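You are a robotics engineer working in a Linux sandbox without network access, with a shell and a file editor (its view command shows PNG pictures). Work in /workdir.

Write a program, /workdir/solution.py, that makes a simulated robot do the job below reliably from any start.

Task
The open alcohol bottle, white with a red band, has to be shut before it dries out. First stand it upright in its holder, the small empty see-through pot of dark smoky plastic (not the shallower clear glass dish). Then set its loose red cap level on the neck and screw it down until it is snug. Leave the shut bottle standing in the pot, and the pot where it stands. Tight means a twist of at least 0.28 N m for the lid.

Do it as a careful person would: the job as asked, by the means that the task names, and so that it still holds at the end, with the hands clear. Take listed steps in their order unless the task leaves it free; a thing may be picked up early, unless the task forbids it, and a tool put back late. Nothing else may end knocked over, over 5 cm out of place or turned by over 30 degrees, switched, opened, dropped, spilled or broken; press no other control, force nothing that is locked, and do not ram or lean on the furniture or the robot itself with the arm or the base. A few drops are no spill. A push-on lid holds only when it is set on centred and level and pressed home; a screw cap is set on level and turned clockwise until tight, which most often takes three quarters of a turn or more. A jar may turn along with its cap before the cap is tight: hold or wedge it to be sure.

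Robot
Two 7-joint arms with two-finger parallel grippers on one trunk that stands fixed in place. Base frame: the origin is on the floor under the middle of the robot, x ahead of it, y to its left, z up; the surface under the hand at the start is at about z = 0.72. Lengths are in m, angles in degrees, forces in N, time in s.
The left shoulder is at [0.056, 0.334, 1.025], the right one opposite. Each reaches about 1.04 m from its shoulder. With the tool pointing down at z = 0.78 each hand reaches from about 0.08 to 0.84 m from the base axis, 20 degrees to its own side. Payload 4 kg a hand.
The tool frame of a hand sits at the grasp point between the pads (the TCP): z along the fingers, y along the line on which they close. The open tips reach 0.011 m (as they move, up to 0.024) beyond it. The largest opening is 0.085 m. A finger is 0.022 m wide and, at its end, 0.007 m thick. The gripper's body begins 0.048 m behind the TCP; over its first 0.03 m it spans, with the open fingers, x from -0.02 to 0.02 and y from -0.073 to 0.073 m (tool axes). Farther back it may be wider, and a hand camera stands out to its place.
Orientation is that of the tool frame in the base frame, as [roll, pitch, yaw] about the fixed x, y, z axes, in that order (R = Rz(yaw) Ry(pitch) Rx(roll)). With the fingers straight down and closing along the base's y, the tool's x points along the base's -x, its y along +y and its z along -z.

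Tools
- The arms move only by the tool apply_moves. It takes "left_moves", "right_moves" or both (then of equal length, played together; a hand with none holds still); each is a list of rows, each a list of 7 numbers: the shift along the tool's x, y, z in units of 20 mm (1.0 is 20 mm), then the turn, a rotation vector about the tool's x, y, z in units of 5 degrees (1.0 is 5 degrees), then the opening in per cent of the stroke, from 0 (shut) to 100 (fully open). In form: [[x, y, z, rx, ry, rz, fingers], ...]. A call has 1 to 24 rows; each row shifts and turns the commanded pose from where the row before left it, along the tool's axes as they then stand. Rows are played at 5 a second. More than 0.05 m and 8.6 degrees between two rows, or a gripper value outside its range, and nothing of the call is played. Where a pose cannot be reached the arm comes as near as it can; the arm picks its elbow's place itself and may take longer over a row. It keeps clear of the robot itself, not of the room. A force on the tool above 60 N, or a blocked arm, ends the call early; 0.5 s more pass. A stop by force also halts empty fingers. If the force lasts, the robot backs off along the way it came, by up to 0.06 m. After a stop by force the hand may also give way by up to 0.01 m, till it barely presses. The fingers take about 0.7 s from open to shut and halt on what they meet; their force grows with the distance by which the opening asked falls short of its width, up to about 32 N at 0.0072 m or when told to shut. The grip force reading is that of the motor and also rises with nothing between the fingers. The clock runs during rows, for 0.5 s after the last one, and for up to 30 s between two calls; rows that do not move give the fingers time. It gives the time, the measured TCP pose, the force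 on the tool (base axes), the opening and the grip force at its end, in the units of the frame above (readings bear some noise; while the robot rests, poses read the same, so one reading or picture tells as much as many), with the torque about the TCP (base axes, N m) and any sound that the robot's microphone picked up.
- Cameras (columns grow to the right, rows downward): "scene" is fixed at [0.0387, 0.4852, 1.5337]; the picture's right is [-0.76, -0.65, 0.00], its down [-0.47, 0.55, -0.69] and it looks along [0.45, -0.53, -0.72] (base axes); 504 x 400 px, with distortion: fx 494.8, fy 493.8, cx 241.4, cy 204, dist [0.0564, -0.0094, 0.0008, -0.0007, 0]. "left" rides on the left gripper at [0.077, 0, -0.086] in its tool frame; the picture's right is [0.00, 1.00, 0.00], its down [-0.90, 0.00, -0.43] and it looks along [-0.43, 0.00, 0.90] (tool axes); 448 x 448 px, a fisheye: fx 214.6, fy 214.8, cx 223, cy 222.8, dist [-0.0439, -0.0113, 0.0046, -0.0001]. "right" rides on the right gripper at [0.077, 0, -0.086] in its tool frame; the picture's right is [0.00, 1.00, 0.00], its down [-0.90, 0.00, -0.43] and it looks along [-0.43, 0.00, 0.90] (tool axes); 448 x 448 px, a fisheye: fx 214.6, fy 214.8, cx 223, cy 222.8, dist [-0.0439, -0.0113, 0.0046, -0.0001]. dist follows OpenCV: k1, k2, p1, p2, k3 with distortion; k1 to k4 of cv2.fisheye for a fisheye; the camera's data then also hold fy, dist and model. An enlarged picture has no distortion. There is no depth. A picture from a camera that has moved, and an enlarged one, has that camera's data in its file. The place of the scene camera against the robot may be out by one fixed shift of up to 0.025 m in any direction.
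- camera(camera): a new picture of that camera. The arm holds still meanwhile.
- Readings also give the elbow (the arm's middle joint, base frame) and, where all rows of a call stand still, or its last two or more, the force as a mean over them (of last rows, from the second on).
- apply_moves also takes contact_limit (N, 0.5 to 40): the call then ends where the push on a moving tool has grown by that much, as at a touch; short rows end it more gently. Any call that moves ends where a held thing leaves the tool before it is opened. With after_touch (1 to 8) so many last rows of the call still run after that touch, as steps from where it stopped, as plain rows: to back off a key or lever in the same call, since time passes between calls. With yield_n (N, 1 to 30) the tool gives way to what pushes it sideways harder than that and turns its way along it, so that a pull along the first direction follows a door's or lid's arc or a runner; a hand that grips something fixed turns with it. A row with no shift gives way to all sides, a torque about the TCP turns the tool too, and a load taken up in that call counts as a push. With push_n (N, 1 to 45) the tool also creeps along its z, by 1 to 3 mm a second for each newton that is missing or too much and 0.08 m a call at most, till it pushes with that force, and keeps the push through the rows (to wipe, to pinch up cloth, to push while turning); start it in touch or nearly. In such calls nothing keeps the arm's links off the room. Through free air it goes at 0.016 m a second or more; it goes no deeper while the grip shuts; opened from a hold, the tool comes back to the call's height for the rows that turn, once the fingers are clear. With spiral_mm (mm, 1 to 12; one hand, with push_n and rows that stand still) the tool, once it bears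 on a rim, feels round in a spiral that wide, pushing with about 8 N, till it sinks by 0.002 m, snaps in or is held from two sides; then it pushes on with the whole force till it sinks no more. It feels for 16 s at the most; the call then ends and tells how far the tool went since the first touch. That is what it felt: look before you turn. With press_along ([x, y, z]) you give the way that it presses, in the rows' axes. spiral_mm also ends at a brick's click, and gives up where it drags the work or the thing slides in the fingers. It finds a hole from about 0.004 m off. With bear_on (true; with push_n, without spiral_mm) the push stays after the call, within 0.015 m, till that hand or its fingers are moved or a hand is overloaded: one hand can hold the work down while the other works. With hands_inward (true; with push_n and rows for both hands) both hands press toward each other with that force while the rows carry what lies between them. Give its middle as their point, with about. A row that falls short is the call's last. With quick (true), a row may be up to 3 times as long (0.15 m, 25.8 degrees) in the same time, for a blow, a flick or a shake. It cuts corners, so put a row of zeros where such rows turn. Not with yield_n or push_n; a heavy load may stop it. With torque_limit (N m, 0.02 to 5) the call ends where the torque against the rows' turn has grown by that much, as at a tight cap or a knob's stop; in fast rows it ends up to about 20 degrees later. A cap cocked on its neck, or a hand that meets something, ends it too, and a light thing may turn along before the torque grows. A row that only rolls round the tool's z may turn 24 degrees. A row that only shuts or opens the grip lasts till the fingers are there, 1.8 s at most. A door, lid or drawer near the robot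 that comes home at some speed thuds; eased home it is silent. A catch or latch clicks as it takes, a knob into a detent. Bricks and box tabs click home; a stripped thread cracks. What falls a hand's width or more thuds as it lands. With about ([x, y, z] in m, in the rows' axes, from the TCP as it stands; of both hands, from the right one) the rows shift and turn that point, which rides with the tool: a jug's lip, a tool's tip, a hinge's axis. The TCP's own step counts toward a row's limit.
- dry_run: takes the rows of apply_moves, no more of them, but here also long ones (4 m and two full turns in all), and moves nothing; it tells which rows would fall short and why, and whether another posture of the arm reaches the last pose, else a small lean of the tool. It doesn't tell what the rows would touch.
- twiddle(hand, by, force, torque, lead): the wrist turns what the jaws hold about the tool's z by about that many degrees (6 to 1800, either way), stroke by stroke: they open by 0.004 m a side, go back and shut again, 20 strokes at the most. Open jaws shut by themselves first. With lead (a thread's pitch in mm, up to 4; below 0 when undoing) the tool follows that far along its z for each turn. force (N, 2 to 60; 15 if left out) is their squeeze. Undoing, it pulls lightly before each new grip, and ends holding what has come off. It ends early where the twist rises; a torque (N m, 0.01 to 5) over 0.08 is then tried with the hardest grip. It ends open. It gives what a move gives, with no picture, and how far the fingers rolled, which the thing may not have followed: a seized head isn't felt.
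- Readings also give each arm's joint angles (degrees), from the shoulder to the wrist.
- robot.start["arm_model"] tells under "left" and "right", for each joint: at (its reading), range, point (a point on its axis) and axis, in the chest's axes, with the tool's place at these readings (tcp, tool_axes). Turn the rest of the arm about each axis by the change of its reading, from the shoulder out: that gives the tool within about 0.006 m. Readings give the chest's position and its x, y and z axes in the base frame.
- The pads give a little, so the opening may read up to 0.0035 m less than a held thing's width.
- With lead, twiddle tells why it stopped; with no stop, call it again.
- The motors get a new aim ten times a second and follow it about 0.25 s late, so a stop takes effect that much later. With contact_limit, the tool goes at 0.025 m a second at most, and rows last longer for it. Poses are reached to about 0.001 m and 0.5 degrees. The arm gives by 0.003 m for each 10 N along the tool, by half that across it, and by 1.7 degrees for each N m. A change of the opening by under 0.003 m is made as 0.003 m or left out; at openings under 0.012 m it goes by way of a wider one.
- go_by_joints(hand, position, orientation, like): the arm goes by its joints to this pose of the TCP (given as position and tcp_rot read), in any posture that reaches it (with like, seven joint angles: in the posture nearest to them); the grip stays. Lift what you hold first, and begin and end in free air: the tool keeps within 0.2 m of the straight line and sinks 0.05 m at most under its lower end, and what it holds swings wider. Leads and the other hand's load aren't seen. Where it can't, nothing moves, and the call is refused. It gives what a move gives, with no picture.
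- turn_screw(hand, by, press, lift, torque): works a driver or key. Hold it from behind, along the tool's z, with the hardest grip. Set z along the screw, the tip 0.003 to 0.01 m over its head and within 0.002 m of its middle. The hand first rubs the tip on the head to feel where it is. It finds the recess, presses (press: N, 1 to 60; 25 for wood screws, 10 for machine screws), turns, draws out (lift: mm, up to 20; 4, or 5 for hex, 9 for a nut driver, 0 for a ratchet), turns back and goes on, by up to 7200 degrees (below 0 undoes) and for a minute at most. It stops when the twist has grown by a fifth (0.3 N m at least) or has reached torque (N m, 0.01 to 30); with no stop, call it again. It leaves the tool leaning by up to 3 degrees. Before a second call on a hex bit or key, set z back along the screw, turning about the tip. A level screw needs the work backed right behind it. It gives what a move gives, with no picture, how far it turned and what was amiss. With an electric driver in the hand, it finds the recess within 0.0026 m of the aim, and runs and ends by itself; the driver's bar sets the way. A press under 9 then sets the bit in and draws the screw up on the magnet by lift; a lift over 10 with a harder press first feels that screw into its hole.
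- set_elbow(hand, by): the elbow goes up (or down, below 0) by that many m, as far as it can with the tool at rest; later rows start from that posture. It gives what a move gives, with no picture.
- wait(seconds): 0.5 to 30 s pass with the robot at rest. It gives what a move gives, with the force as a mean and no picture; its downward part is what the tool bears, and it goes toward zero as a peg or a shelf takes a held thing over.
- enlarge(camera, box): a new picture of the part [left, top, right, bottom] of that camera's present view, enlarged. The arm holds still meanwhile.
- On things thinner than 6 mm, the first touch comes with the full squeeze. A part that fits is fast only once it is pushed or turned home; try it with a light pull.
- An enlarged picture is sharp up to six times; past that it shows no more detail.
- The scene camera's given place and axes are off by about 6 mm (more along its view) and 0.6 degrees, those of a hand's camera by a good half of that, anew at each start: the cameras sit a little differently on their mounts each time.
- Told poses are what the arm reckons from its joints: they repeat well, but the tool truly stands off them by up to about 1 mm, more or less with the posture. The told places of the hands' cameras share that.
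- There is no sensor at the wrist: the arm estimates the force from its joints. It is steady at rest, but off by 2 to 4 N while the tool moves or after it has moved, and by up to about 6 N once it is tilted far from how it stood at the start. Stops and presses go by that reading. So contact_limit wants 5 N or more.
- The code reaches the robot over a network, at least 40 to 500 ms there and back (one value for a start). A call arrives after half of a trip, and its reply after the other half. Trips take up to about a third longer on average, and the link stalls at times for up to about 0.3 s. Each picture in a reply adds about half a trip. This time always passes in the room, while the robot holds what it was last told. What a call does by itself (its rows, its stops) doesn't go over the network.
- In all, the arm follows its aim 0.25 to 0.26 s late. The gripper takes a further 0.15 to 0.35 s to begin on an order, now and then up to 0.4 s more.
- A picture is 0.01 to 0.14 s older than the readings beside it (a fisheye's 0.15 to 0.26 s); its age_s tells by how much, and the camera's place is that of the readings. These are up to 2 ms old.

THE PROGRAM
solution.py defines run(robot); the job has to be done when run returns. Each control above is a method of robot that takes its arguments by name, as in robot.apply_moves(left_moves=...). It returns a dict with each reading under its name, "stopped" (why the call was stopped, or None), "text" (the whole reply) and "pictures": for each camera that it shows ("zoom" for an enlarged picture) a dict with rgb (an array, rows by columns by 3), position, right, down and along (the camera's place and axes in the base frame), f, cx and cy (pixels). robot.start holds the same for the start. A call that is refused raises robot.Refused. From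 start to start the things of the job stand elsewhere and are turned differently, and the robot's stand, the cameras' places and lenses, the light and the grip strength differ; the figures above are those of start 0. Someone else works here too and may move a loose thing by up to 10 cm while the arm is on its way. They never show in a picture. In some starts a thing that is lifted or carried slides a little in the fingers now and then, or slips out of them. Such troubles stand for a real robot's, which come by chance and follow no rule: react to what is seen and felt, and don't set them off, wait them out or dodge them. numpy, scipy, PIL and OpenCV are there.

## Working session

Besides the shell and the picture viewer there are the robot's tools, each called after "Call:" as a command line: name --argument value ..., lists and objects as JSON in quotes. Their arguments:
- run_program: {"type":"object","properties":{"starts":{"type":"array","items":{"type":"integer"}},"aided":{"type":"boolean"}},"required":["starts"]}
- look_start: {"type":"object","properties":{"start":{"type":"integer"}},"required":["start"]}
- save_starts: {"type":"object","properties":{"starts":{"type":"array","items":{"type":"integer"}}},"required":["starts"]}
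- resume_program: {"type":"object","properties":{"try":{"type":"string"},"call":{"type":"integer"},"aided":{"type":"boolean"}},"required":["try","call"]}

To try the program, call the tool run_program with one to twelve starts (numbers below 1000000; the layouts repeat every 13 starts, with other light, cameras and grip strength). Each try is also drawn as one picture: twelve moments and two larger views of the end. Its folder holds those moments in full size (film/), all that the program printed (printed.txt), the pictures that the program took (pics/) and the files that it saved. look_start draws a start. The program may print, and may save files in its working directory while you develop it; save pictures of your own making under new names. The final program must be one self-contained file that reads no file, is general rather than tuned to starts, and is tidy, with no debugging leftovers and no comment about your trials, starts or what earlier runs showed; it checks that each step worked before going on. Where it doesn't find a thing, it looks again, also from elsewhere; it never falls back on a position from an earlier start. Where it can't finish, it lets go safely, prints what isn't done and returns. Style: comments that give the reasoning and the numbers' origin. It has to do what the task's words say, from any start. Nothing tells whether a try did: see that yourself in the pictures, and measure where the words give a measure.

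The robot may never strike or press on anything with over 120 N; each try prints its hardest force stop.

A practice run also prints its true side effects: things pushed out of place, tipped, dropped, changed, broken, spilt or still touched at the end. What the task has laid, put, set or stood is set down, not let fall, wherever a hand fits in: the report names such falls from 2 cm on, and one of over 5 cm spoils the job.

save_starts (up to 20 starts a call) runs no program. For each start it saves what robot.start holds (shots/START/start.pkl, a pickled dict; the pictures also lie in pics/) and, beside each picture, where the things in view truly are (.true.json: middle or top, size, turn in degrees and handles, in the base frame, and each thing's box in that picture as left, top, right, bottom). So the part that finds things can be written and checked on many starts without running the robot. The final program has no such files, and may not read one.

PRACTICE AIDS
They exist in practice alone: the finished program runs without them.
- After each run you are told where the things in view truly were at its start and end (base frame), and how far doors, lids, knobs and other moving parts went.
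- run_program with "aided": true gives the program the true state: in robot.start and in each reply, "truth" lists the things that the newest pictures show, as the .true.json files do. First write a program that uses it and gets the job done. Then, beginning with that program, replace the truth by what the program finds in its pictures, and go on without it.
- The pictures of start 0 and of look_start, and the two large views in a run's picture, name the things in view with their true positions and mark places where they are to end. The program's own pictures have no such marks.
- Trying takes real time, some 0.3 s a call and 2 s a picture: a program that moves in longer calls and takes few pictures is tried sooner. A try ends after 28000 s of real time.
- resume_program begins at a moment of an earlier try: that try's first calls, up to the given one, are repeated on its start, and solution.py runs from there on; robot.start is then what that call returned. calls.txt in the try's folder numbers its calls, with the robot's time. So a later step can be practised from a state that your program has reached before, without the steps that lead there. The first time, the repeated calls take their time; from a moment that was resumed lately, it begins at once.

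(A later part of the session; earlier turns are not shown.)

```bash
            if pose and abs(pose.foot[2] - BENCH) < 0.015 and lean(pose.axis) < 4:
                return pose.foot
        return None

    def held(self, name, foot):
        """The pose of the thing in the fingers, whose foot should be near foot unless it has slid."""
        pic = self.look()
        for slide in (0.0, 0.012):
            pose = self.measure(pic, name, foot - slide * UP, height_sd=0.01, lean_sd=5.0)
            if pose:
                return pose
        raise Trouble(f'the {name} is not seen in the fingers')
E
cat > dev/part3.py <<'E'


# ------------------------------------------------------------------------------------------- job

BOTTLE_GRIP = 0.1035  # TCP over the foot: as deep as the gripper's body (0.048 behind it) allows
CARRY_FOOT_Z = BENCH + POT_H + 0.009  # the open bottle is carried no higher than the pot's rim demands
CAP_ON_Z = 0.1385  # the cap's foot over the bottle's when it lies on the thread: 0.0095 under the mouth
PITCH = 0.004  # the cap sinks this far in a turn
TIGHT = 0.28  # N m, from the task
LOOKOUTS = ((0.40, 0.25), (0.40, -0.20), (0.56, 0.05), (0.33, 0.0), (0.50, 0.42), (0.52, -0.30))
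ATTEMPTS = 4

Roles = namedtuple('Roles', 'worker holder approach')
Carry = namedtuple('Carry', 'margin hand tilt take leave')


class Job:
    def __init__(self, robot):
        self.robot = robot
        self.hands = Hand(robot, 'left'), Hand(robot, 'right')
        self.places = {}  # where things were last seen to stand
        self.attempt = 0  # a step that is tried again comes at its thing from another side
        self.roles = None
        self.holding = False  # whether the holder is down beside the bottle

    # -- finding things

    def other(self, hand):
        return self.hands[hand is self.hands[0]]

    def note(self, hand, pic, name):
        """Look for a thing in a view and remember its place; True if it was seen."""
        foot = hand.find(pic, name, self.places.get(name))
        if foot is not None:
            self.places[name] = at(foot, BENCH)
        return foot is not None

    def survey(self, *needed, wanted=()):
        """Find those of the things that have no place yet: from where the hands are, then from elsewhere."""
        def views():
            yield from self.hands
            for xy in LOOKOUTS:
                hand, p = self.hands[xy[1] < 0.1], at(xy, 1.04)
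                self.other(hand).park()
                hand.travel(p, hand.azimuth_for(p, 50 + 60 * self.attempt))
                yield hand

        def missing(names):
            return [name for name in names if name not in self.places]

        for hand in views() if missing(needed + wanted) else ():
            pic = hand.look()
            for name in missing(needed + wanted):
                self.note(hand, pic, name)
            if not missing(needed + wanted):
                break
        if missing(needed):
            raise Trouble(f'the {missing(needed)[0]} was not found')

    def calibrate(self, hand):
        """Learn how far the camera sits from its told place, which is several millimetres.

        The hand rolls in thirds of a turn above a thing. The camera's error turns with it, so the
        mean of the three sightings is the thing's true place, and what is left over is the error.
        """
        for _ in range(ATTEMPTS):
            if hand.mount is not None:
                return
            name = max((n for n in ('bottle', 'cap', 'pot') if n in self.places),
                       key=lambda n: min(hand.ease(at(self.places[n], TRAVEL_Z), attitude(0, 0)), 0.01))
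            p = at(self.places[name], LOOK_Z)
            hand.travel(p, hand.azimuth_for(p, 60))
            feet, frames = [], []
            for roll in (60, 180, 300):
                hand.move(p, hand.azimuth_for(p, roll))
                pic = hand.look()
                feet.append(hand.find(pic, name, p))
                frames.append(hand.R)
                if feet[-1] is None or apart(feet[-1], p) > 0.025:
                    break
            else:
                in_pot = name == 'bottle' and behind_smoke(pic, feet[-1])
                foot = at(np.mean(feet, 0), BENCH + POT_FLOOR * in_pot)
                errors = np.array([R.T @ (foot - seen) for R, seen in zip(frames, feet)])
                if errors.std(0).max() < 0.002:  # otherwise the thing was moved meanwhile
                    hand.mount, self.places[name] = errors.mean(0), at(foot, BENCH)
                    return
            del self.places[name]
            self.survey(name)
            self.other(hand).park()
        raise Trouble(f'the {hand.name} camera could not be calibrated')

    # -- planning

    def posts(self, *names):
        """The things as upright posts; a bottle is three: body, cone and neck with cap."""
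        bottle = ((BODY_R, 0.11), (0.02, 0.125), (CAP_R, 0.157))
        return [(self.places[name] + h * UP, r) for name in names if name in self.places
                for r, h in (bottle if name.endswith('bottle') else (SIZES[name],))]

    @staticmethod
    def margin(hand, p, azimuth, tilt, opening, posts):
        """The least of the hand's margins of reach and of clearance on its way down to p."""
        R = attitude(azimuth, tilt)
        return min(ROOMY, hand.ease(p, R), hand.ease(at(p, TRAVEL_Z), R),
                   *(clearance(p + dz * UP, R, opening, posts) for dz in (0, 0.03, 0.06, 0.1)))

    def best_grasp(self, hand, p, tilt, opening, posts, liked):
        """Margin and azimuth of the roomiest way down to p; among equals, the roll nearest to liked."""
        return max((self.margin(hand, p, hand.azimuth_for(p, roll), tilt, opening, posts) - 2e-5 * abs(roll - liked),
                    hand.azimuth_for(p, roll)) for roll in ROLLS)

    def plan_roles(self, bottle):
        """Which hand holds the bottle at that place, and from where: best from its own side and the front."""
        def margin(roles):
            R, back = attitude(roles.approach + 180, SIDE_TILT), 0.05 * heading(roles.approach)
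            p = at(bottle, SIDE_GRIP_Z)
            return min(0.04, roles.worker.ease(at(bottle, 0.95), attitude(0, 0)),
                       *(roles.holder.ease(q, R) for q in (p, p - back, at(p - back, TRAVEL_Z))),
                       *(clearance(q, R, 0.085, self.posts('water bottle')) for q in (p, p - back))
                       ) - 5e-5 * abs(abs(roles.approach) - 65)

        return max((Roles(self.other(holder), holder, -holder.side * angle)
                    for holder in self.hands for angle in range(30, 106, 5)), key=margin)

    def leave_bottle(self, hand, tilt):
        """Margin and azimuth for lowering the bottle into the pot.

        The hand first stops short of the pot with its camera above it. That spot is best on the
        robot's side of the pot, since taller things stand at the back of the bench.
        """
        pot, posts = self.places['pot'], self.posts('water bottle')
        p = at(pot, BENCH + POT_FLOOR + BOTTLE_GRIP)

        def rated(azimuth):
            spot = at(pot + 0.077 * heading(azimuth), CARRY_FOOT_Z + BOTTLE_GRIP)
            return min(self.margin(hand, p, azimuth, tilt, 0.085, posts), self.margin(hand, spot, azimuth, tilt, 0.052, posts),
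                       *(apart(spot, top) - r - BODY_R for top, r in posts)) - 0.1 * abs(spot[0] - min(pot[0], 0.42))

        return max((rated(hand.azimuth_for(p, roll)), hand.azimuth_for(p, roll)) for roll in ROLLS)

    def plan_bottle(self):
        """The hand and attitudes to carry the bottle with: upright and with the worker, if there is room."""
        worker, plans = self.plan_roles(self.places['pot']).worker, []
        for hand in self.hands:
            for tilt in (0, 15, 30):
                there, leave = self.leave_bottle(hand, tilt)
                here, take = self.best_grasp(hand, self.places['bottle'] + BOTTLE_GRIP * UP, tilt, 0.085,
                                             self.posts('water bottle', 'pot'), 60 + 70 * self.attempt)
                plans.append(Carry(min(here, there) - 2e-4 * tilt + 0.012 * (hand is worker), hand, tilt, take, leave))
        return max(plans, key=lambda plan: plan.margin)

    def plan_cap(self):
        """The attitudes to carry the cap with.

        Over the neck the fingers stand left and right of the cap as the holder sees it, so that its
        camera has a free view, and a tilted hand leans away from the holder.
        """
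        bottle, worker, plans = self.places['bottle'], self.roles.worker, []
        leave = worker.azimuth_for(bottle, worker.roll_for(bottle, self.roles.approach + 180))
        for tilt in (0, 15, 30):
            here, take = self.best_grasp(worker, at(self.places['cap'], self.cap_grip_z(tilt)), tilt, 0.051,
                                         self.posts('water bottle', 'bottle', 'pot'), 240 - 70 * self.attempt)
            there = self.margin(worker, at(bottle, 0.89), leave, tilt, 0.051, self.posts('water bottle'))
            plans.append(Carry(min(here, there) - 2e-4 * tilt, worker, tilt, take, leave))
        return max(plans, key=lambda plan: plan.margin)

    @staticmethod
    def cap_grip_z(tilt):
        """The TCP's height with the lowest corner of the finger tips 3 mm above the bench."""
        return BENCH + 0.003 + FINGER_TIP * np.cos(np.radians(tilt)) + 0.01 * np.sin(np.radians(tilt))

    def way_round(self, start, end):
        """Waypoints for the carried bottle that give the water bottle a wide berth."""
        if 'water bottle' not in self.places:
            return [end]
        water = self.places['water bottle']

        def rated(way):
            legs = list(zip([start] + way, way))
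            points = np.vstack([np.linspace(a, b, 20) for a, b in legs])
            # Bottle and swinging fingers need 0.11 between the two axes.
            return np.minimum(apart(points, water) - 0.11, 0).sum() - 0.05 * sum(apart(a, b) for a, b in legs)

        vias = [start + d * heading(a) for d in (0.08, 0.16) for a in range(0, 360, 30)]
        return max([[end]] + [[via, end] for via in vias if 0.32 < via[0] < max(start[0], end[0])], key=rated)

    # -- handling

    def reach_for(self, name, plan, look_z, opening, also):
        """Bring a hand above a thing and look again, until it is found where the plan assumed it.

        Someone may have moved it, or one of the other things that the plan rests on, on the way.
        """
        for _ in range(ATTEMPTS):
            self.survey(name)
            hand = plan().hand
            self.other(hand).park()
            self.calibrate(hand)
            carry, before = plan(), dict(self.places)
            if carry.hand is not hand:
                continue
            hand.open(opening)
            for z in sorted({LOOK_Z, look_z}, reverse=True):
                p = at(self.places[name], z)
                if z == LOOK_Z:
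                    hand.travel(p, carry.take, carry.tilt)
                else:
                    hand.move(p, speed=0.1)
                pic = hand.look()
                if not self.note(hand, pic, name):
                    del self.places[name]
                    hand.rise(TRAVEL_Z)
                    break
                for other in also if z == LOOK_Z else ():
                    self.note(hand, pic, other)
                if any(apart(self.places[n], before[n]) > 0.015 for n in before):
                    break
            else:
                return carry
        raise Trouble(f'the {name} was not found in the same place twice')

    def take(self, hand, name, p):
        if not hand.lower(p):
            raise Trouble(f'the fingers met something on their way down to the {name}')
        hand.shut_on(name)
        hand.source = hand.p, hand.azimuth, hand.tilt

    def bottle_in_pot(self, hand):
        """Look down on the bottle: does it stand upright, and inside the pot?"""
        pic = hand.look()
        if not self.note(hand, pic, 'bottle'):
            del self.places['bottle']
            raise Trouble('the bottle is not seen standing upright')
        if not behind_smoke(pic, self.places['bottle'] + POT_FLOOR * UP):
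            return False
        self.places['pot'] = self.places['bottle']
        return True

    def stand_bottle(self):
        self.survey('bottle', 'pot', wanted=() if self.attempt else ('water bottle',))
        carry = self.reach_for('bottle', self.plan_bottle, LOOK_Z, 100.0, also=('water bottle', 'pot'))
        hand = carry.hand
        if apart(self.places['bottle'], self.places['pot']) < 0.02 and self.bottle_in_pot(hand):
            return
        self.take(hand, 'bottle', self.places['bottle'] + BOTTLE_GRIP * UP)
        z = CARRY_FOOT_Z + BOTTLE_GRIP
        hand.move(at(hand.p, z), speed=0.04)
        bottle = hand.held('bottle', hand.p - BOTTLE_GRIP * UP)
        if apart(bottle.foot, hand.p) > 0.01:
            raise Trouble('the bottle hangs askew in the fingers')

        for _ in range(ATTEMPTS):  # carry it slowly to where the camera looks straight into the pot
            pot, azimuth = self.places['pot'], self.leave_bottle(hand, carry.tilt)[1]
            way = self.way_round(hand.p, at(pot + 0.077 * heading(azimuth), hand.p[2] + CARRY_FOOT_Z - bottle.foot[2]))
            drop = hand.p[2] - bottle.foot[2]
            for p in way:
                hand.move(p, azimuth if p is way[-1] else None, speed=0.06)
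            bottle = hand.held('bottle', hand.p - drop * UP)
            if not self.note(hand, hand.look(), 'pot'):
                del self.places['pot']
                raise Trouble('the pot is no longer to be seen')
            if apart(self.places['pot'], pot) < 0.02:
                break
        else:
            raise Trouble('the pot was not found in the same place twice')

        # Pot and bottle are measured by the same camera, so its errors cancel; the play is 2.8 mm.
        pot = self.places['pot']
        hand.move(hand.p + (CARRY_FOOT_Z - (foot := bottle.foot)[2]) * UP, speed=0.04)
        foot = at(foot, CARRY_FOOT_Z)
        for _ in range(3):
            self.align(hand, Pose(foot, bottle.axis), at(pot, CARRY_FOOT_Z))
            bottle = hand.held('bottle', at(pot, CARRY_FOOT_Z))
            foot = bottle.foot
            if apart(foot, pot) < 0.0015 and lean(bottle.axis) < 2:
                break
        if not hand.lower(hand.p + at(pot, BENCH + POT_FLOOR) - foot, beyond=0.006):
            raise Trouble('the bottle met something on its way into the pot')
        hand.open()
        hand.rise(LOOK_Z)
        self.places['bottle'] = pot
        if not self.bottle_in_pot(hand):
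            del self.places['pot']
            raise Trouble('the bottle stands outside the pot')

    @staticmethod
    def align(hand, pose, foot, speed=0.04):
        """Move so that the held thing's foot comes to foot, and right it if it has swung between the pads."""
        swing = np.degrees(np.arcsin(pose.axis @ heading(hand.azimuth)))
        tilt = hand.tilt + (np.clip(swing, -15, 15) if abs(swing) > 1.5 else 0)
        turn = attitude(hand.azimuth, tilt) @ attitude(hand.azimuth, hand.tilt).T
        hand.move(foot + turn @ (hand.p - pose.foot), tilt=tilt, speed=speed)

    def hold_bottle(self):
        """Grip the bottle from the side, after a look that it still stands where it did."""
        _, holder, approach = self.roles
        bottle = self.places['bottle'] + POT_FLOOR * UP
        ready = at(bottle - 0.05 * heading(approach), TRAVEL_Z)
        holder.open()
        holder.travel(ready, approach + 180, SIDE_TILT)
        self.holding = True
        if not holder.lower(at(ready, SIDE_GRIP_Z + 0.1)) or not holder.lower(at(ready, SIDE_GRIP_Z)):
            raise Trouble('the holder met something on its way down')
        holder.mount = None
        seen = holder.measure(holder.look(), 'bottle', bottle, lean_sd=0.5)
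        if not seen or apart(seen.foot, bottle) > 0.015:
            del self.places['bottle']
            raise Trouble('the bottle no longer stands where it was put')
        holder.mount = holder.R.T @ (bottle - seen.foot)
        # The TCP stops 4 mm short of the axis, as the finger tips advance while they shut.
        holder.move(at(bottle - 0.004 * heading(approach), SIDE_GRIP_Z), speed=0.05)
        holder.shut_on('bottle')

    def neck_and_cap(self, hand, bottle, cap):
        """Fit both in one enlarged picture, so that the camera's own errors cancel between them."""
        zoom = hand.enlarge(hand.look(), bottle.foot, CAP_R, BAND[0], cap.foot[2] + CAP_H - bottle.foot[2])
        reach = 0.008 if hand is self.roles.holder else 0.004
        return (fit_edges(zoom, 'bottle', bottle, 0.003, 1.0, reach), fit_edges(zoom, 'cap', cap, 0.005, 3.0, reach),
                unit(cap.foot - zoom['position']))

    def cap_over_mouth(self, cap_foot):
        """The pose of the cap with its foot counted from the middle of the bottle's mouth.

        A camera is sure to about 0.1 mm across its line of sight but only to 1 mm along it. The
        holder's looks level and the worker's steeply down, so together they fix all three axes.
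        """
        worker, holder, _ = self.roles
        holder.call('wait', seconds=0.5)  # pictures are up to 0.26 s old
        bottle, cap = Pose(self.places['bottle'] + POT_FLOOR * UP, UP), Pose(cap_foot, UP)
        weights, total, axes = np.zeros((3, 3)), np.zeros(3), []
        for hand in (holder, worker):
            seen_bottle, seen_cap, sight = self.neck_and_cap(hand, bottle, cap)
            if seen_bottle and seen_cap:
                bottle, cap = seen_bottle, seen_cap
                weight = np.eye(3) - 0.97 * np.outer(sight, sight)
                weights, total = weights + weight, total + weight @ (cap.foot - bottle.foot - MOUTH_Z * bottle.axis)
                axes.append(cap.axis)
            elif hand is holder:
                raise Trouble('the cap is not seen at the neck')
        return Pose(np.linalg.solve(weights, total), axes[0])

    def set_cap(self):
        self.survey('bottle')
        self.roles = worker, holder, approach = self.plan_roles(self.places['bottle'])
        carry = self.reach_for('cap', self.plan_cap, BENCH + 0.09, 60.0, also=('water bottle', 'bottle'))
        self.take(worker, 'cap', at(self.places['cap'], self.cap_grip_z(carry.tilt)))
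        drop = worker.p[2] - BENCH
        worker.move(at(worker.p, LOOK_Z + 0.015), speed=0.06)

        # The worker waits beyond the bottle while the holder comes in.
        bottle = self.places['bottle']
        worker.move(at(bottle + 0.12 * heading(approach), LOOK_Z + 0.015), carry.leave, speed=0.1)
        self.hold_bottle()
        mouth = at(bottle, BENCH + POT_FLOOR + MOUTH_Z)
        self.align(worker, worker.held('cap', worker.p - drop * UP), at(mouth, worker.p[2] - drop), speed=0.1)
        self.align(worker, worker.held('cap', worker.p - drop * UP), mouth + 0.008 * UP)

        # The cap passes the rim only within about 1 mm. If it lands on the rim although it looked
        # centred, the aim is shifted a little along the holder's line of sight, the least sure axis.
        above = 0.008 * UP
        for nudge in (0, 0, 0.0008, -0.0008, 0.0016, -0.0016):
            for height in (0.003, 0.002, 0.002):
                cap = self.cap_over_mouth(mouth + above)
                above = height * UP + nudge * heading(approach)
                if apart(cap.foot, above) < 0.0003 and cap.foot[2] < 0.004 and lean(cap.axis) < 2:
                    above = cap.foot
                    break
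                self.align(worker, Pose(mouth + cap.foot, cap.axis), mouth + above, speed=0.02)
            start = worker.p
            if worker.lower(start + (CAP_ON_Z - MOUTH_Z - above[2]) * UP, beyond=0.005, speed=0.01):
                # Let go only of a cap that is seen to sit on the thread: off the rim it would fall.
                if self.cap_over_mouth(mouth + above + worker.p - start).foot[2] < -0.006:
                    worker.open(60.0)
                    del self.places['cap']
                    return
            worker.move(start, speed=0.02)
        raise Trouble('the cap keeps landing on the rim of the neck')

    def twist(self):
        """The torque on the cap as the mean of what the two arms feel, apart from their unknown bias."""
        worker, holder, _ = self.roles
        return (worker.reply[f'{worker.name}_moment'][2] - worker.reply[f'{holder.name}_moment'][2]) / 2

    def settled_twist(self):
        readings = []
        for _ in range(3):
            self.roles.worker.call('wait', seconds=0.5)
            readings.append(self.twist())
        return np.mean(readings)

    def turn_cap(self, stroke):
        """Turn clockwise by up to stroke, following the thread down; True once the twist has clearly risen.

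        The arms' torque readings drift by 0.2 N m or so as the wrist turns, so the twist is counted
        from what was read a little earlier. The cap goes from slack to snug within 30 degrees.
        """
        worker, turned, readings, firm_at = self.roles.worker, 0, [(-30, self.settled_twist())], None
        twist = 0.0
        while turned < stroke:
            step = 4 if twist > 0.15 else 8
            worker.play([[0, 0, PITCH * step / 360 / 0.02, 0, 0, step / 5]])
            turned, worker.azimuth = turned + step, worker.azimuth - step
            slack = [value for angle, value in readings if angle <= (firm_at or turned) - 24][-4:]
            readings.append((turned, self.twist()))
            twist = np.mean([value for _, value in readings[-2:]]) - np.median(slack)
            firm_at = (firm_at or turned) if twist > (0.2 if firm_at else TIGHT) else None
            # Weak fingers slip on the cap before the twist reaches the full mark.
            if twist > 1.8 * TIGHT or (firm_at and turned >= firm_at + 24):
                return True
        return False

    def tighten(self):
        """Turn the cap until the twist that both arms feel, and lose on letting go, is well over TIGHT."""
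        if not self.holding:
            self.survey('bottle')
            self.roles = self.plan_roles(self.places['bottle'])
            self.roles.worker.park()
            self.hold_bottle()
            p = at(self.places['bottle'], LOOK_Z)
            self.roles.worker.open(60.0)
            self.roles.worker.travel(p, self.roles.worker.azimuth_for(p, 180))
        worker, holder, _ = self.roles
        mouth = at(self.places['bottle'], BENCH + POT_FLOOR + MOUTH_Z)
        sunk = CAP_ON_Z - MOUTH_Z
        for _ in range(6):
            worker.rise(LOOK_Z)
            # Clockwise is towards lower azimuths: begin at the end of the wrist's range that leaves 310 degrees.
            worker.move(at(mouth, LOOK_Z), worker.azimuth_for(mouth, 180 + 155 * worker.side), 0)
            cap = worker.measure(worker.look(), 'cap', mouth + sunk * UP, height_sd=0.001, lean_sd=0.5)
            if not cap or apart(cap.foot, mouth) > 0.008:
                raise Trouble('the cap is not seen on the neck')
            if not worker.lower(cap.foot + (FINGER_TIP + 0.002) * UP):
                raise Trouble('the fingers met something on their way down to the cap')
            worker.shut_on('cap')
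            risen = self.turn_cap(304)
            loaded = self.settled_twist()
            worker.open(60.0)
            # Neither arm moves while the fingers open, so their bias drops out of this difference.
            twist = loaded - self.settled_twist()
            worker.rise(LOOK_Z)
            bottle, cap, _ = self.neck_and_cap(holder, Pose(mouth - MOUTH_Z * UP, UP), Pose(mouth + sunk * UP, UP))
            if not (bottle and cap) or lean(cap.axis) > 4:
                raise Trouble('the cap is not seen level on the neck')
            sunk = cap.foot[2] - bottle.foot[2] - MOUTH_Z
            # A cap that is merely jammed would not have sunk along the thread.
            if risen and twist > 1.3 * TIGHT and sunk < CAP_ON_Z - MOUTH_Z - PITCH / 4:
                print(f'The cap is tight, at a twist of about {twist:.2f} N m.')
                return
        raise Trouble('the cap does not come tight')

    def clear_hands(self):
        """Let go safely: a thing still held goes back where it was taken, and both hands withdraw upward."""
        for hand in self.hands:
            if hand.source:
                self.put_down(hand)
        if self.holding:
            worker, holder, approach = self.roles
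            worker.open(60.0)
            worker.rise(LOOK_Z)
            worker.park()
            holder.open()
            holder.move(at(self.places.get('bottle', holder.p) - 0.055 * heading(approach), holder.p[2]), speed=0.05)
            holder.park()
            self.holding = False
        for hand in self.hands:
            hand.open(max(hand.grip, 60.0))
            hand.rise(TRAVEL_Z)

    def put_down(self, hand):
        p, azimuth, tilt = hand.source
        is_bottle, slipped = hand.width > 2 * CAP_R + 0.005, abs(hand.read('opening') - hand.width) > 0.004
        hand.width = None
        if not slipped:
            z = CARRY_FOOT_Z + BOTTLE_GRIP + 0.01 if is_bottle else LOOK_Z + 0.015
            if apart(hand.p, p) > 0.01:
                hand.rise(z)
                for q in self.way_round(hand.p, at(p, z)):
                    hand.move(q, azimuth, tilt, speed=0.06)
            hand.lower(p, beyond=0.005)
        elif is_bottle and hand.read('opening') > NECK_R:
            # The fingers have caught the neck; the bottle may hang from them by a little.
            hand.lower(at(hand.p, BENCH + MOUTH_Z - 0.01))
        hand.open(100.0 if is_bottle else 60.0)
        hand.rise(TRAVEL_Z)
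        self.places.pop('bottle' if is_bottle else 'cap', None)

    def check_result(self):
        self.clear_hands()
        worker = self.roles.worker
        self.survey('bottle')
        p = at(self.places['bottle'], LOOK_Z + 0.03)
        self.other(worker).park()
        worker.travel(p, worker.azimuth_for(p, 90 + 60 * self.attempt))
        if not self.bottle_in_pot(worker):
            raise Trouble('the bottle does not stand in the pot')
        worker.rise(TRAVEL_Z)


def run(robot):
    job = Job(robot)
    steps = [('standing the bottle in the pot', job.stand_bottle), ('setting the cap on', job.set_cap),
             ('screwing the cap tight', job.tighten), ('the last check', job.check_result)]
    for index, (what, step) in enumerate(steps):
        for job.attempt in range(ATTEMPTS):
            try:
                step()
                break
            except (Trouble, robot.Refused) as trouble:
                print(f'While {what}: {trouble}.')
                try:
                    job.clear_hands()
                except (Trouble, robot.Refused) as further:
                    print(f'While letting go: {further}.')
        else:
            print('Not done: ' + ', '.join(left for left, _ in steps[index:]) + '.')
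            return
    print('Done: the shut bottle stands in its pot.')
E
cat > dev/wrap.py <<'E'


# ===== development wrapper =====
import pickle as _pk, sys as _sys, traceback as _tb, warnings as _w
_w.simplefilter('ignore')
_T = {}; _n = [0]; _f = [None]; _clock = [0]
def _log(*a): print('%6.1f' % _clock[0], *a, file=_f[0], flush=True)
def _upd(r):
    _clock[0] = r.get('clock', _clock[0])
    for t in r.get('truth', []):
        n = {'alcohol bottle': 'bottle', 'smoky plastic pot': 'pot', 'distilled water bottle': 'water'}.get(t['name'])
        if t['name'] == 'lid' and not (t['centre'][2] == 0.863 and t['yaw'] == -90): n = 'cap'
        if n: _T[n] = t
def _truth(): return ' '.join('%s %s y%d t%d' % (n[0], _T[n]['centre'], _T[n]['yaw'], _T[n]['tilt']) for n in ('bottle', 'cap', 'pot') if n in _T)
def _where():
    return '>'.join(f.name for f in _tb.extract_stack()[:-2] if f.name[0] not in '_<' and f.name not in ('run', 'play', 'call', 'main', 'corrected'))[-48:]
class _Robot:
    def __init__(s, r): s._r = r; s.start = r.start; s.Refused = r.Refused; _upd(r.start)
    def __getattr__(s, k):
        def f(**kw):
            r = getattr(s._r, k)(**kw); _upd(r)
            if k not in ('camera', 'enlarge'):
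                h = kw.get('hand') or ('left' if 'left_moves' in kw else 'right' if 'right_moves' in kw else None)
                extra = [(x, r[x]) for x in r if not x.startswith(('left_', 'right_', 'chest', 'stopped')) and x not in ('text', 'truth', 'pictures', 'clock') and 'joints allow' not in x]
                if h: _log(h[0], _where(), r[h+'_position'], 'yaw', r[h+'_tcp_rot'][2], 'F', r[h+'_ft_force'], 'Mz', r['left_moment'][2], r['right_moment'][2], 'op', r[h+'_opening'], r[h+'_grasp_force'], 'q', np.round(r[h+'_joint angles']).astype(int).tolist(), 'el %.2f' % r[h+'_elbow'][2], ('STOP '+r['stopped'][:75]) if r['stopped'] else '', extra or '', _truth())
            return r
        return f
_corr = Hand.corrected
def _corrected(s, pic):
    pic = _corr(s, pic); _n[0] += 1
    _pk.dump(dict(tag=_where(), pic=pic, truth=dict(_T), tool=(s.p, s.R), hand=s.name), open('p%03d.pkl' % _n[0], 'wb'))
    return pic
Hand.corrected = _corrected
def _fmt(v):
    if v is None: return 'None'
    if isinstance(v, Pose): return '%s lean %.1f' % (np.round(v.foot*1e3, 1).tolist(), lean(v.axis))
    if isinstance(v, Hand): return v.name
    if isinstance(v, np.ndarray): return str(np.round(v*1e3, 1).tolist())
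    if isinstance(v, (tuple, list)): return '(' + ', '.join(map(_fmt, v)) + ')'
    if isinstance(v, float): return '%.3f' % v
    return str(v)
def _trace(owner, name, label=lambda a: ''):
    g = owner[name] if isinstance(owner, dict) else getattr(owner, name)
    def _g(*a, **k):
        v = g(*a, **k); _log('   #', name, label(a), 'p%03d' % _n[0], _fmt(v)); return v
    if isinstance(owner, dict): owner[name] = _g
    else: setattr(owner, name, _g)
_trace(globals(), 'fit_edges', lambda a: a[1]); _trace(globals(), 'fit_pot'); _trace(globals(), 'candidates', lambda a: a[1]); _trace(globals(), 'behind_smoke')
for _k in ('plan_bottle', 'plan_cap', 'cap_over_mouth', 'settled_twist', 'turn_cap'): _trace(Job, _k)
_trace(Job, 'calibrate', lambda a: _fmt(a[1].mount))
_run = run
def run(robot):
    _f[0] = open('log.txt', 'w')
    _run(_Robot(robot))
E
cat > dev/build.sh <<'E'
cd /workdir; cat dev/part1.py dev/part2.py dev/part3.py > dev/main.py
if [ "$1" = final ]; then cp dev/main.py solution.py; else cat dev/main.py dev/wrap.py > solution.py; fi
python3 -c "import ast;ast.parse(open('solution.py').read())"
E
sh dev/build.sh; wc -l dev/main.py; python3 -m pyflakes dev/main.py 2>&1 | head
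```

```text
1019 dev/main.py
python3.13: No module named pyflakes
```

Call:
run_program --starts '[3,5]' --aided true

```text
start 3: the program ran to its end; ended at 395 s after 223 calls; force stops 0; side effects: none; picture: runs/014_start3/film.png
truly, at the start (base frame, m): alcohol bottle middle [0.398, -0.043, 0.794], turned 168.0 degrees; dark jar top [0.439, 0.247, 0.724], turned -30.0 degrees; lid middle [0.524, -0.115, 0.863], turned -90.0 degrees; distilled water bottle middle [0.524, -0.115, 0.794], turned -90.0 degrees; red parts tray middle [0.539, -0.245, 0.729], turned 90.0 degrees; lid middle [0.42, -0.12, 0.728], turned 90.0 degrees; smoky plastic pot middle [0.439, 0.247, 0.745], turned -30.0 degrees; board scrubbing brush middle [0.552, 0.205, 0.728], turned 90.0 degrees; disc thermostat middle [0.514, -0.355, 0.729], turned 90.0 degrees; blue spare relay middle [0.567, -0.355, 0.732], turned 90.0 degrees; scorched short fuse middle [0.608, 0.208, 0.728], turned 97.0 degrees; yellow power board middle [0.636, 0.272, 0.753], turned 97.0 degrees; glass dish middle [0.582, 0.035, 0.737], turned 90.0 degrees; grey AA cell middle [0.506, -0.418, 0.731], turned 90.0 degrees; blue AA cell middle [0.534, -0.418, 0.731], turned 90.0 degrees; nine volt battery middle [0.571, -0.418, 0.733], turned 90.0 degrees
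truly, at the end (base frame, m): alcohol bottle middle [0.441, 0.249, 0.798], turned -34.0 degrees; dark jar top [0.44, 0.249, 0.724], turned -29.0 degrees; smoky plastic pot middle [0.44, 0.249, 0.745], turned -29.0 degrees; board scrubbing brush middle [0.552, 0.205, 0.728], turned 90.0 degrees; scorched short fuse middle [0.608, 0.208, 0.728], turned 97.0 degrees; yellow power board middle [0.636, 0.272, 0.753], turned 97.0 degrees; glass dish middle [0.582, 0.035, 0.737], turned 90.0 degrees; cement resistor middle [0.531, -0.482, 0.728], turned 90.0 degrees; blue tape roll middle [0.713, 0.336, 0.735], turned 90.0 degrees; grey AA cell middle [0.506, -0.418, 0.731], turned 90.0 degrees; brown ceramic fuse middle [0.558, -0.49, 0.727], turned 90.0 degrees; lid middle [0.524, -0.115, 0.863], turned -90.0 degrees; flux paste box middle [0.744, 0.201, 0.735], turned 138.0 degrees; blue AA cell middle [0.534, -0.418, 0.731], turned 90.0 degrees; white ceramic fuse middle [0.578, -0.49, 0.727], turned 90.0 degrees; grey parts tray middle [0.539, -0.42, 0.729], turned 90.0 degrees
truly, parts that move: wire clip jaw turns from 0 (shut) to 26 (open) degrees: -0 at the start, -0 to -0 on the way, -0 at the end; temperature dial turns from -120 (shut) to 120 (open) degrees: -120 at the start, -120 to -120 on the way, -120 at the end
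While standing the bottle in the pot: the bottle stands outside the pot.
While standing the bottle in the pot: the bottle stands outside the pot.
While standing the bottle in the pot: the bottle is not seen standing upright.
While standing the bottle in the pot: the bottle was not found in the same place twice.
Not done: standing the bottle in the pot, setting the cap on, screwing the cap tight, the last check.

start 5: the program ran to its end; ended at 353 s after 225 calls; force stops 0; side effects: none; picture: runs/014_start5/film.png
truly, at the start (base frame, m): alcohol bottle middle [0.383, -0.092, 0.794], turned -144.0 degrees; dark jar top [0.476, 0.381, 0.724], turned 80.0 degrees; lid middle [0.598, -0.115, 0.863], turned -90.0 degrees; board scrubbing brush middle [0.602, 0.205, 0.728], turned 90.0 degrees; glass dish middle [0.632, 0.035, 0.737], turned 90.0 degrees; yellow power board middle [0.686, 0.272, 0.753], turned 96.0 degrees; smoky plastic pot middle [0.476, 0.381, 0.745], turned 80.0 degrees; distilled water bottle middle [0.598, -0.115, 0.794], turned -90.0 degrees; lid middle [0.47, -0.12, 0.728], turned 90.0 degrees; wire clip jaw middle [0.772, 0.085, 0.726], turned to -0.0 degrees (shut 0.0, open 26.0); flux paste box middle [0.794, 0.201, 0.735], turned 138.0 degrees; blue tape roll middle [0.764, 0.336, 0.735], turned 90.0 degrees; red parts tray middle [0.613, -0.245, 0.729], turned 90.0 degrees; disc thermostat middle [0.588, -0.355, 0.729], turned 90.0 degrees; dusting brush middle [0.859, 0.285, 0.793], turned -107.0 degrees; blue spare relay middle [0.64, -0.355, 0.732], turned 90.0 degrees
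truly, at the end (base frame, m): alcohol bottle middle [0.476, 0.381, 0.798], turned 66.0 degrees; smoky plastic pot middle [0.476, 0.381, 0.745], turned 80.0 degrees; yellow power board middle [0.686, 0.272, 0.753], turned 96.0 degrees; board scrubbing brush middle [0.602, 0.205, 0.728], turned 90.0 degrees; pink knob middle [0.57, 0.6, 0.728], turned 90.0 degrees; scorched short fuse middle [0.658, 0.208, 0.728], turned 96.0 degrees; pink knob middle [0.57, 0.64, 0.728], turned 90.0 degrees; blue tape roll middle [0.764, 0.336, 0.735], turned 90.0 degrees; open tin of tip tinner middle [0.675, 0.59, 0.726], turned 90.0 degrees; rectifier diode middle [0.577, -0.482, 0.726], turned 90.0 degrees; cement resistor middle [0.605, -0.482, 0.728], turned 90.0 degrees; cellulose tip sponge middle [0.76, 0.545, 0.731]; grey AA cell middle [0.58, -0.418, 0.731], turned 90.0 degrees; soldering iron middle [0.722, 0.655, 0.765], turned -180.0 degrees; steel sponge dish middle [0.76, 0.545, 0.728], turned 90.0 degrees; brown ceramic fuse middle [0.632, -0.49, 0.727], turned 90.0 degrees
truly, parts that move: wire clip jaw turns from 0 (shut) to 26 (open) degrees: -0 at the start, -0 to -0 on the way, -0 at the end
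While standing the bottle in the pot: the bottle stands outside the pot.
While standing the bottle in the pot: the bottle stands outside the pot.
While standing the bottle in the pot: the bottle stands outside the pot.
While standing the bottle in the pot: the bottle stands outside the pot.
Not done: standing the bottle in the pot, setting the cap on, screwing the cap tight, the last check.
```

```bash
cd /workdir; head -75 runs/014_start5/log.txt | sed 's/ F \[[^]]*\] Mz [-0-9.]* [-0-9.]*//; s/stand_bottle>//' | cut -c1-250
```

```text
   0.0    # candidates bottle p001 ([380.0, -96.0, 720.0], [364.0, -148.0, 720.0])
   0.0    # fit_edges bottle p002 [380.8, -94.7, 725.6] lean 1.3
   0.0    # candidates pot p002 ([472.0, 380.0, 720.0], [748.0, -28.0, 720.0], [480.0, 420.0, 720.0])
   0.0    # fit_pot  p003 [474.3, 377.3, 720.0] lean 0.0
   0.0    # candidates water bottle p003 ([596.0, -120.0, 720.0])
   0.0    # fit_edges water bottle p004 [595.7, -118.7, 722.6] lean 0.8
   0.0    # plan_bottle  p004 (0.041, left, 0, 6.746, 140.824)
   5.8 r reach_for>park>travel [0.3597, -0.5803, 1.0502] yaw 50.7 op 0.0852 0.1 q [-49, 12, -11, 92, 2, 76, 88] el 1.44   b [0.383, -0.092, 0.794] y-144 t0 c [0.47, -0.12, 0.728] y90 t0 p [0.476, 0.381, 0.745] y80 t0
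   6.8 r reach_for>park>travel>move [0.3598, -0.5799, 1.0499] yaw 50.8 op 0.0852 0.1 q [-49, 12, -12, 92, 3, 76, 88] el 1.44   b [0.383, -0.092, 0.794] y-144 t0 c [0.47, -0.12, 0.728] y90 t0 p [0.476, 0.381, 0.745] y80 t0
  10.4 l reach_for>calibrate>travel [0.3809, -0.095, 0.9898] yaw -173.1 op 0.0852 0.0 q [58, 33, 9, 72, -5, 76, 124] el 1.38   b [0.383, -0.092, 0.794] y-144 t0 c [0.47, -0.12, 0.728] y90 t0 p [0.476, 0.381, 0.745] y80 t0
  12.0 l reach_for>calibrate>travel>move [0.3811, -0.094, 0.9205] yaw -173.2 op 0.0852 0.0 q [58, 36, 8, 80, -5, 65, 124] el 1.36   b [0.383, -0.092, 0.794] y-144 t0 c [0.47, -0.12, 0.728] y90 t0 p [0.476, 0.381, 0.745] y80 t0
  13.0 l reach_for>calibrate>move [0.381, -0.0948, 0.9202] yaw -173.7 op 0.0852 0.0 q [57, 36, 7, 79, -5, 65, 125] el 1.36   b [0.383, -0.092, 0.794] y-144 t0 c [0.47, -0.12, 0.728] y90 t0 p [0.476, 0.381, 0.745] y80 t0
  13.0    # candidates bottle p005 ([380.0, -96.0, 720.0])
  13.0    # fit_edges bottle p006 [381.5, -94.8, 721.3] lean 0.2
  18.3 l reach_for>calibrate>move [0.3805, -0.0947, 0.9198] yaw -53.0 op 0.0852 0.1 q [74, 40, 38, 80, -25, 69, 20] el 1.35   b [0.383, -0.092, 0.794] y-144 t0 c [0.47, -0.12, 0.728] y90 t0 p [0.476, 0.381, 0.745] y80 t0
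  18.3    # candidates bottle p007 ([384.0, -92.0, 720.0])
  18.3    # fit_edges bottle p008 [383.4, -90.1, 721.7] lean 0.2
  23.6 l reach_for>calibrate>move [0.3805, -0.0952, 0.9193] yaw 66.9 op 0.0852 0.0 q [86, 49, 67, 81, -45, 79, -86] el 1.29   b [0.383, -0.092, 0.794] y-144 t0 c [0.47, -0.12, 0.728] y90 t0 p [0.476, 0.381, 0.745] y80 t0
  23.6    # candidates bottle p009 ([380.0, -92.0, 720.0])
  23.6    # fit_edges bottle p010 [378.4, -90.9, 721.4] lean 0.3
  23.6    # behind_smoke  p010 False
  23.6    # calibrate [0.1, 2.9, 1.5] p010 None
  23.6    # plan_bottle  p010 (0.041, left, 0, 6.948, 140.824)
  25.6 l reach_for>open [0.3804, -0.0951, 0.9194] yaw 66.7 op 0.0852 0.0 q [86, 49, 67, 81, -45, 78, -86] el 1.29   b [0.383, -0.092, 0.794] y-144 t0 c [0.47, -0.12, 0.728] y90 t0 p [0.476, 0.381, 0.745] y80 t0
  27.2 l reach_for>travel>rise>move [0.3808, -0.095, 0.9904] yaw 66.7 op 0.0852 0.0 q [85, 45, 68, 73, -41, 88, -90] el 1.32   b [0.383, -0.092, 0.794] y-144 t0 c [0.47, -0.12, 0.728] y90 t0 p [0.476, 0.381, 0.745] y80 t0
  38.9 l reach_for>travel [0.3812, -0.0923, 0.9901] yaw -172.9 op 0.0852 0.1 q [57, 32, 8, 72, -4, 76, 124] el 1.38   b [0.383, -0.092, 0.794] y-144 t0 c [0.47, -0.12, 0.728] y90 t0 p [0.476, 0.381, 0.745] y80 t0
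  40.5 l reach_for>travel>move [0.3811, -0.092, 0.9201] yaw -173.0 op 0.0852 0.0 q [57, 36, 8, 80, -5, 65, 124] el 1.37   b [0.383, -0.092, 0.794] y-144 t0 c [0.47, -0.12, 0.728] y90 t0 p [0.476, 0.381, 0.745] y80 t0
  40.5    # candidates bottle p011 ([380.0, -92.0, 720.0])
  40.5    # fit_edges bottle p012 [381.0, -92.0, 719.7] lean 0.2
  40.5    # candidates water bottle p012 ([592.0, -116.0, 720.0])
  40.5    # fit_edges water bottle p013 [596.8, -115.1, 718.1] lean 0.4
  40.5    # candidates pot p013 ([472.0, 380.0, 720.0], [524.0, 68.0, 720.0], [732.0, 208.0, 720.0])
  40.5    # fit_pot  p014 [473.8, 381.2, 716.4] lean 0.0
  47.5 l take>lower>move [0.3813, -0.0913, 0.8239] yaw -173.2 op 0.0852 0.0 q [57, 43, 7, 87, -6, 51, 126] el 1.33   b [0.383, -0.092, 0.794] y-144 t0 c [0.47, -0.12, 0.728] y90 t0 p [0.476, 0.381, 0.745] y80 t0
  49.6 l take>shut_on [0.3813, -0.0914, 0.8242] yaw -173.2 op 0.0504 26.6 q [57, 43, 7, 87, -6, 51, 126] el 1.33   b [0.383, -0.092, 0.794] y-144 t0 c [0.47, -0.12, 0.728] y90 t0 p [0.476, 0.381, 0.745] y80 t0
  52.0 l move [0.3809, -0.0913, 0.8824] yaw -173.2 op 0.0504 26.7 q [58, 38, 8, 83, -6, 59, 125] el 1.35   b [0.383, -0.092, 0.852] y-144 t0 c [0.47, -0.12, 0.728] y90 t0 p [0.476, 0.381, 0.745] y80 t0
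  52.0    # fit_edges bottle p016 [381.4, -91.2, 776.4] lean 0.2
  58.5 l move [0.4118, 0.1919, 0.8845] yaw -19.1 op 0.0504 26.1 q [59, 28, 52, 115, -28, 51, 28] el 1.40   b [0.411, 0.192, 0.854] y10 t0 c [0.47, -0.12, 0.728] y90 t0 p [0.476, 0.381, 0.745] y80 t0
  61.5 l move [0.426, 0.3212, 0.8859] yaw 51.1 op 0.0504 26.7 q [49, 34, 70, 117, -39, 57, -10] el 1.37   b [0.426, 0.321, 0.856] y81 t0 c [0.47, -0.12, 0.728] y90 t0 p [0.476, 0.381, 0.745] y80 t0
  61.5    # fit_edges bottle p018 [423.7, 319.8, 780.1] lean 0.3
  61.5    # candidates pot p019 ([476.0, 380.0, 720.0], [408.0, -120.0, 720.0], [408.0, -68.0, 720.0])
  61.5    # fit_pot  p020 [474.0, 380.0, 719.0] lean 0.0
  64.5 l move [0.426, 0.3212, 0.8852] yaw 51.6 op 0.0504 26.7 q [49, 35, 70, 117, -39, 57, -10] el 1.37   b [0.426, 0.32, 0.855] y81 t0 c [0.47, -0.12, 0.728] y90 t0 p [0.476, 0.381, 0.745] y80 t0
  67.3 l align>move [0.4755, 0.3816, 0.8848] yaw 51.6 op 0.0504 26.9 q [35, 39, 66, 108, -41, 61, -4] el 1.35   b [0.476, 0.381, 0.855] y81 t1 c [0.47, -0.12, 0.728] y90 t0 p [0.476, 0.381, 0.745] y80 t0
  67.3    # fit_edges bottle p022 [474.1, 380.2, 779.7] lean 0.5
  71.8 l lower>move [0.4761, 0.3816, 0.8281] yaw 51.1 op 0.0504 26.6 q [31, 44, 61, 110, -48, 55, 2] el 1.32 STOP stopped in row 13 (left hand): the force on the tool changed by as much as   b [0.476, 0.381, 0.798] y81 t0 c [0.47, -0.12, 0.728] y90 t
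  73.4 l open [0.476, 0.3804, 0.8283] yaw 51.1 op 0.0852 0.1 q [32, 44, 61, 111, -48, 55, 2] el 1.32   b [0.476, 0.38, 0.798] y81 t0 c [0.47, -0.12, 0.728] y90 t0 p [0.476, 0.381, 0.745] y80 t0
  75.2 l rise>move [0.4751, 0.3812, 0.92] yaw 51.1 op 0.0852 0.0 q [37, 36, 69, 104, -37, 66, -6] el 1.36   b [0.476, 0.38, 0.798] y81 t0 c [0.47, -0.12, 0.728] y90 t0 p [0.476, 0.381, 0.745] y80 t0
  75.2    # candidates bottle p023 ([472.0, 380.0, 720.0])
  75.2    # fit_edges bottle p024 [468.8, 377.0, 723.2] lean 2.5
  75.2    # behind_smoke  p024 False
  77.1 l clear_hands>open [0.4751, 0.3813, 0.9195] yaw 51.1 op 0.0852 0.0 q [37, 36, 69, 104, -37, 66, -6] el 1.36   b [0.476, 0.38, 0.798] y81 t0 c [0.47, -0.12, 0.728] y90 t0 p [0.476, 0.381, 0.745] y80 t0
  78.7 l clear_hands>rise>move [0.4752, 0.3808, 0.9901] yaw 51.1 op 0.0852 0.0 q [40, 31, 74, 97, -31, 76, -12] el 1.38   b [0.476, 0.38, 0.798] y81 t0 c [0.47, -0.12, 0.728] y90 t0 p [0.476, 0.381, 0.745] y80 t0
  79.7 r clear_hands>open [0.3598, -0.58, 1.0499] yaw 50.8 op 0.0852 0.1 q [-49, 12, -12, 92, 3, 76, 88] el 1.44   b [0.476, 0.38, 0.798] y81 t0 c [0.47, -0.12, 0.728] y90 t0 p [0.476, 0.381, 0.745] y80 t0
  79.7    # candidates pot p025 ([268.0, 220.0, 720.0], [592.0, -240.0, 720.0], [308.0, 260.0, 720.0])
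  79.7    # fit_pot  p026 None
  79.7    # fit_pot  p027 None
  79.7    # fit_pot  p028 None
  79.7    # candidates pot p029 ([276.0, 224.0, 720.0], [416.0, -28.0, 720.0], [336.0, -100.0, 720.0])
  79.7    # fit_pot  p030 None
  79.7    # fit_pot  p031 None
  79.7    # fit_pot  p032 None
  89.7 l survey>views>travel [0.4001, 0.2499, 1.0408] yaw -84.1 op 0.0852 0.0 q [15, 7, 2, 100, 0, 73, 71] el 1.44   b [0.476, 0.38, 0.798] y81 t0 c [0.47, -0.12, 0.728] y90 t0 p [0.476, 0.381, 0.745] y80 t0
  90.7 l survey>views>travel>move [0.4, 0.2502, 1.0396] yaw -84.0 op 0.0852 0.0 q [15, 7, 2, 101, 0, 73, 71] el 1.44   b [0.476, 0.38, 0.798] y81 t0 c [0.47, -0.12, 0.728] y90 t0 p [0.476, 0.381, 0.745] y80 t0
  90.7    # candidates pot p033 ([460.0, 356.0, 720.0], [584.0, 596.0, 720.0], [564.0, 520.0, 720.0])
  90.7    # fit_pot  p034 [464.9, 359.1, 721.8] lean 0.0
  90.7    # plan_bottle  p034 (0.042, left, 0, 140.868, 123.402)
  90.7    # calibrate [0.1, 2.9, 1.5] p034 None
  90.7    # plan_bottle  p034 (0.042, left, 0, 140.868, 123.402)
  93.0 l reach_for>open [0.4, 0.2502, 1.0396] yaw -84.0 op 0.0852 0.0 q [15, 7, 2, 101, 0, 73, 71] el 1.44   b [0.476, 0.38, 0.798] y81 t0 c [0.47, -0.12, 0.728] y90 t0 p [0.476, 0.381, 0.745] y80 t0
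  95.3 l reach_for>travel [0.4684, 0.377, 0.99] yaw -39.0 op 0.0852 0.1 q [-8, 17, -2, 97, 0, 66, 46] el 1.43   b [0.476, 0.38, 0.798] y81 t0 c [0.47, -0.12, 0.728] y90 t0 p [0.476, 0.381, 0.745] y80 t0
  96.9 l reach_for>travel>move [0.4687, 0.3775, 0.9197] yaw -39.1 op 0.0852 0.0 q [-8, 22, -2, 104, 1, 54, 45] el 1.41   b [0.476, 0.38, 0.798] y81 t0 c [0.47, -0.12, 0.728] y90 t0 p [0.476, 0.381, 0.745] y80 t0
  96.9    # candidates bottle p035 ([476.0, 380.0, 720.0])
  96.9    # fit_edges bottle p036 [471.9, 385.8, 723.1] lean 2.8
  96.9    # candidates water bottle p036 ()
```

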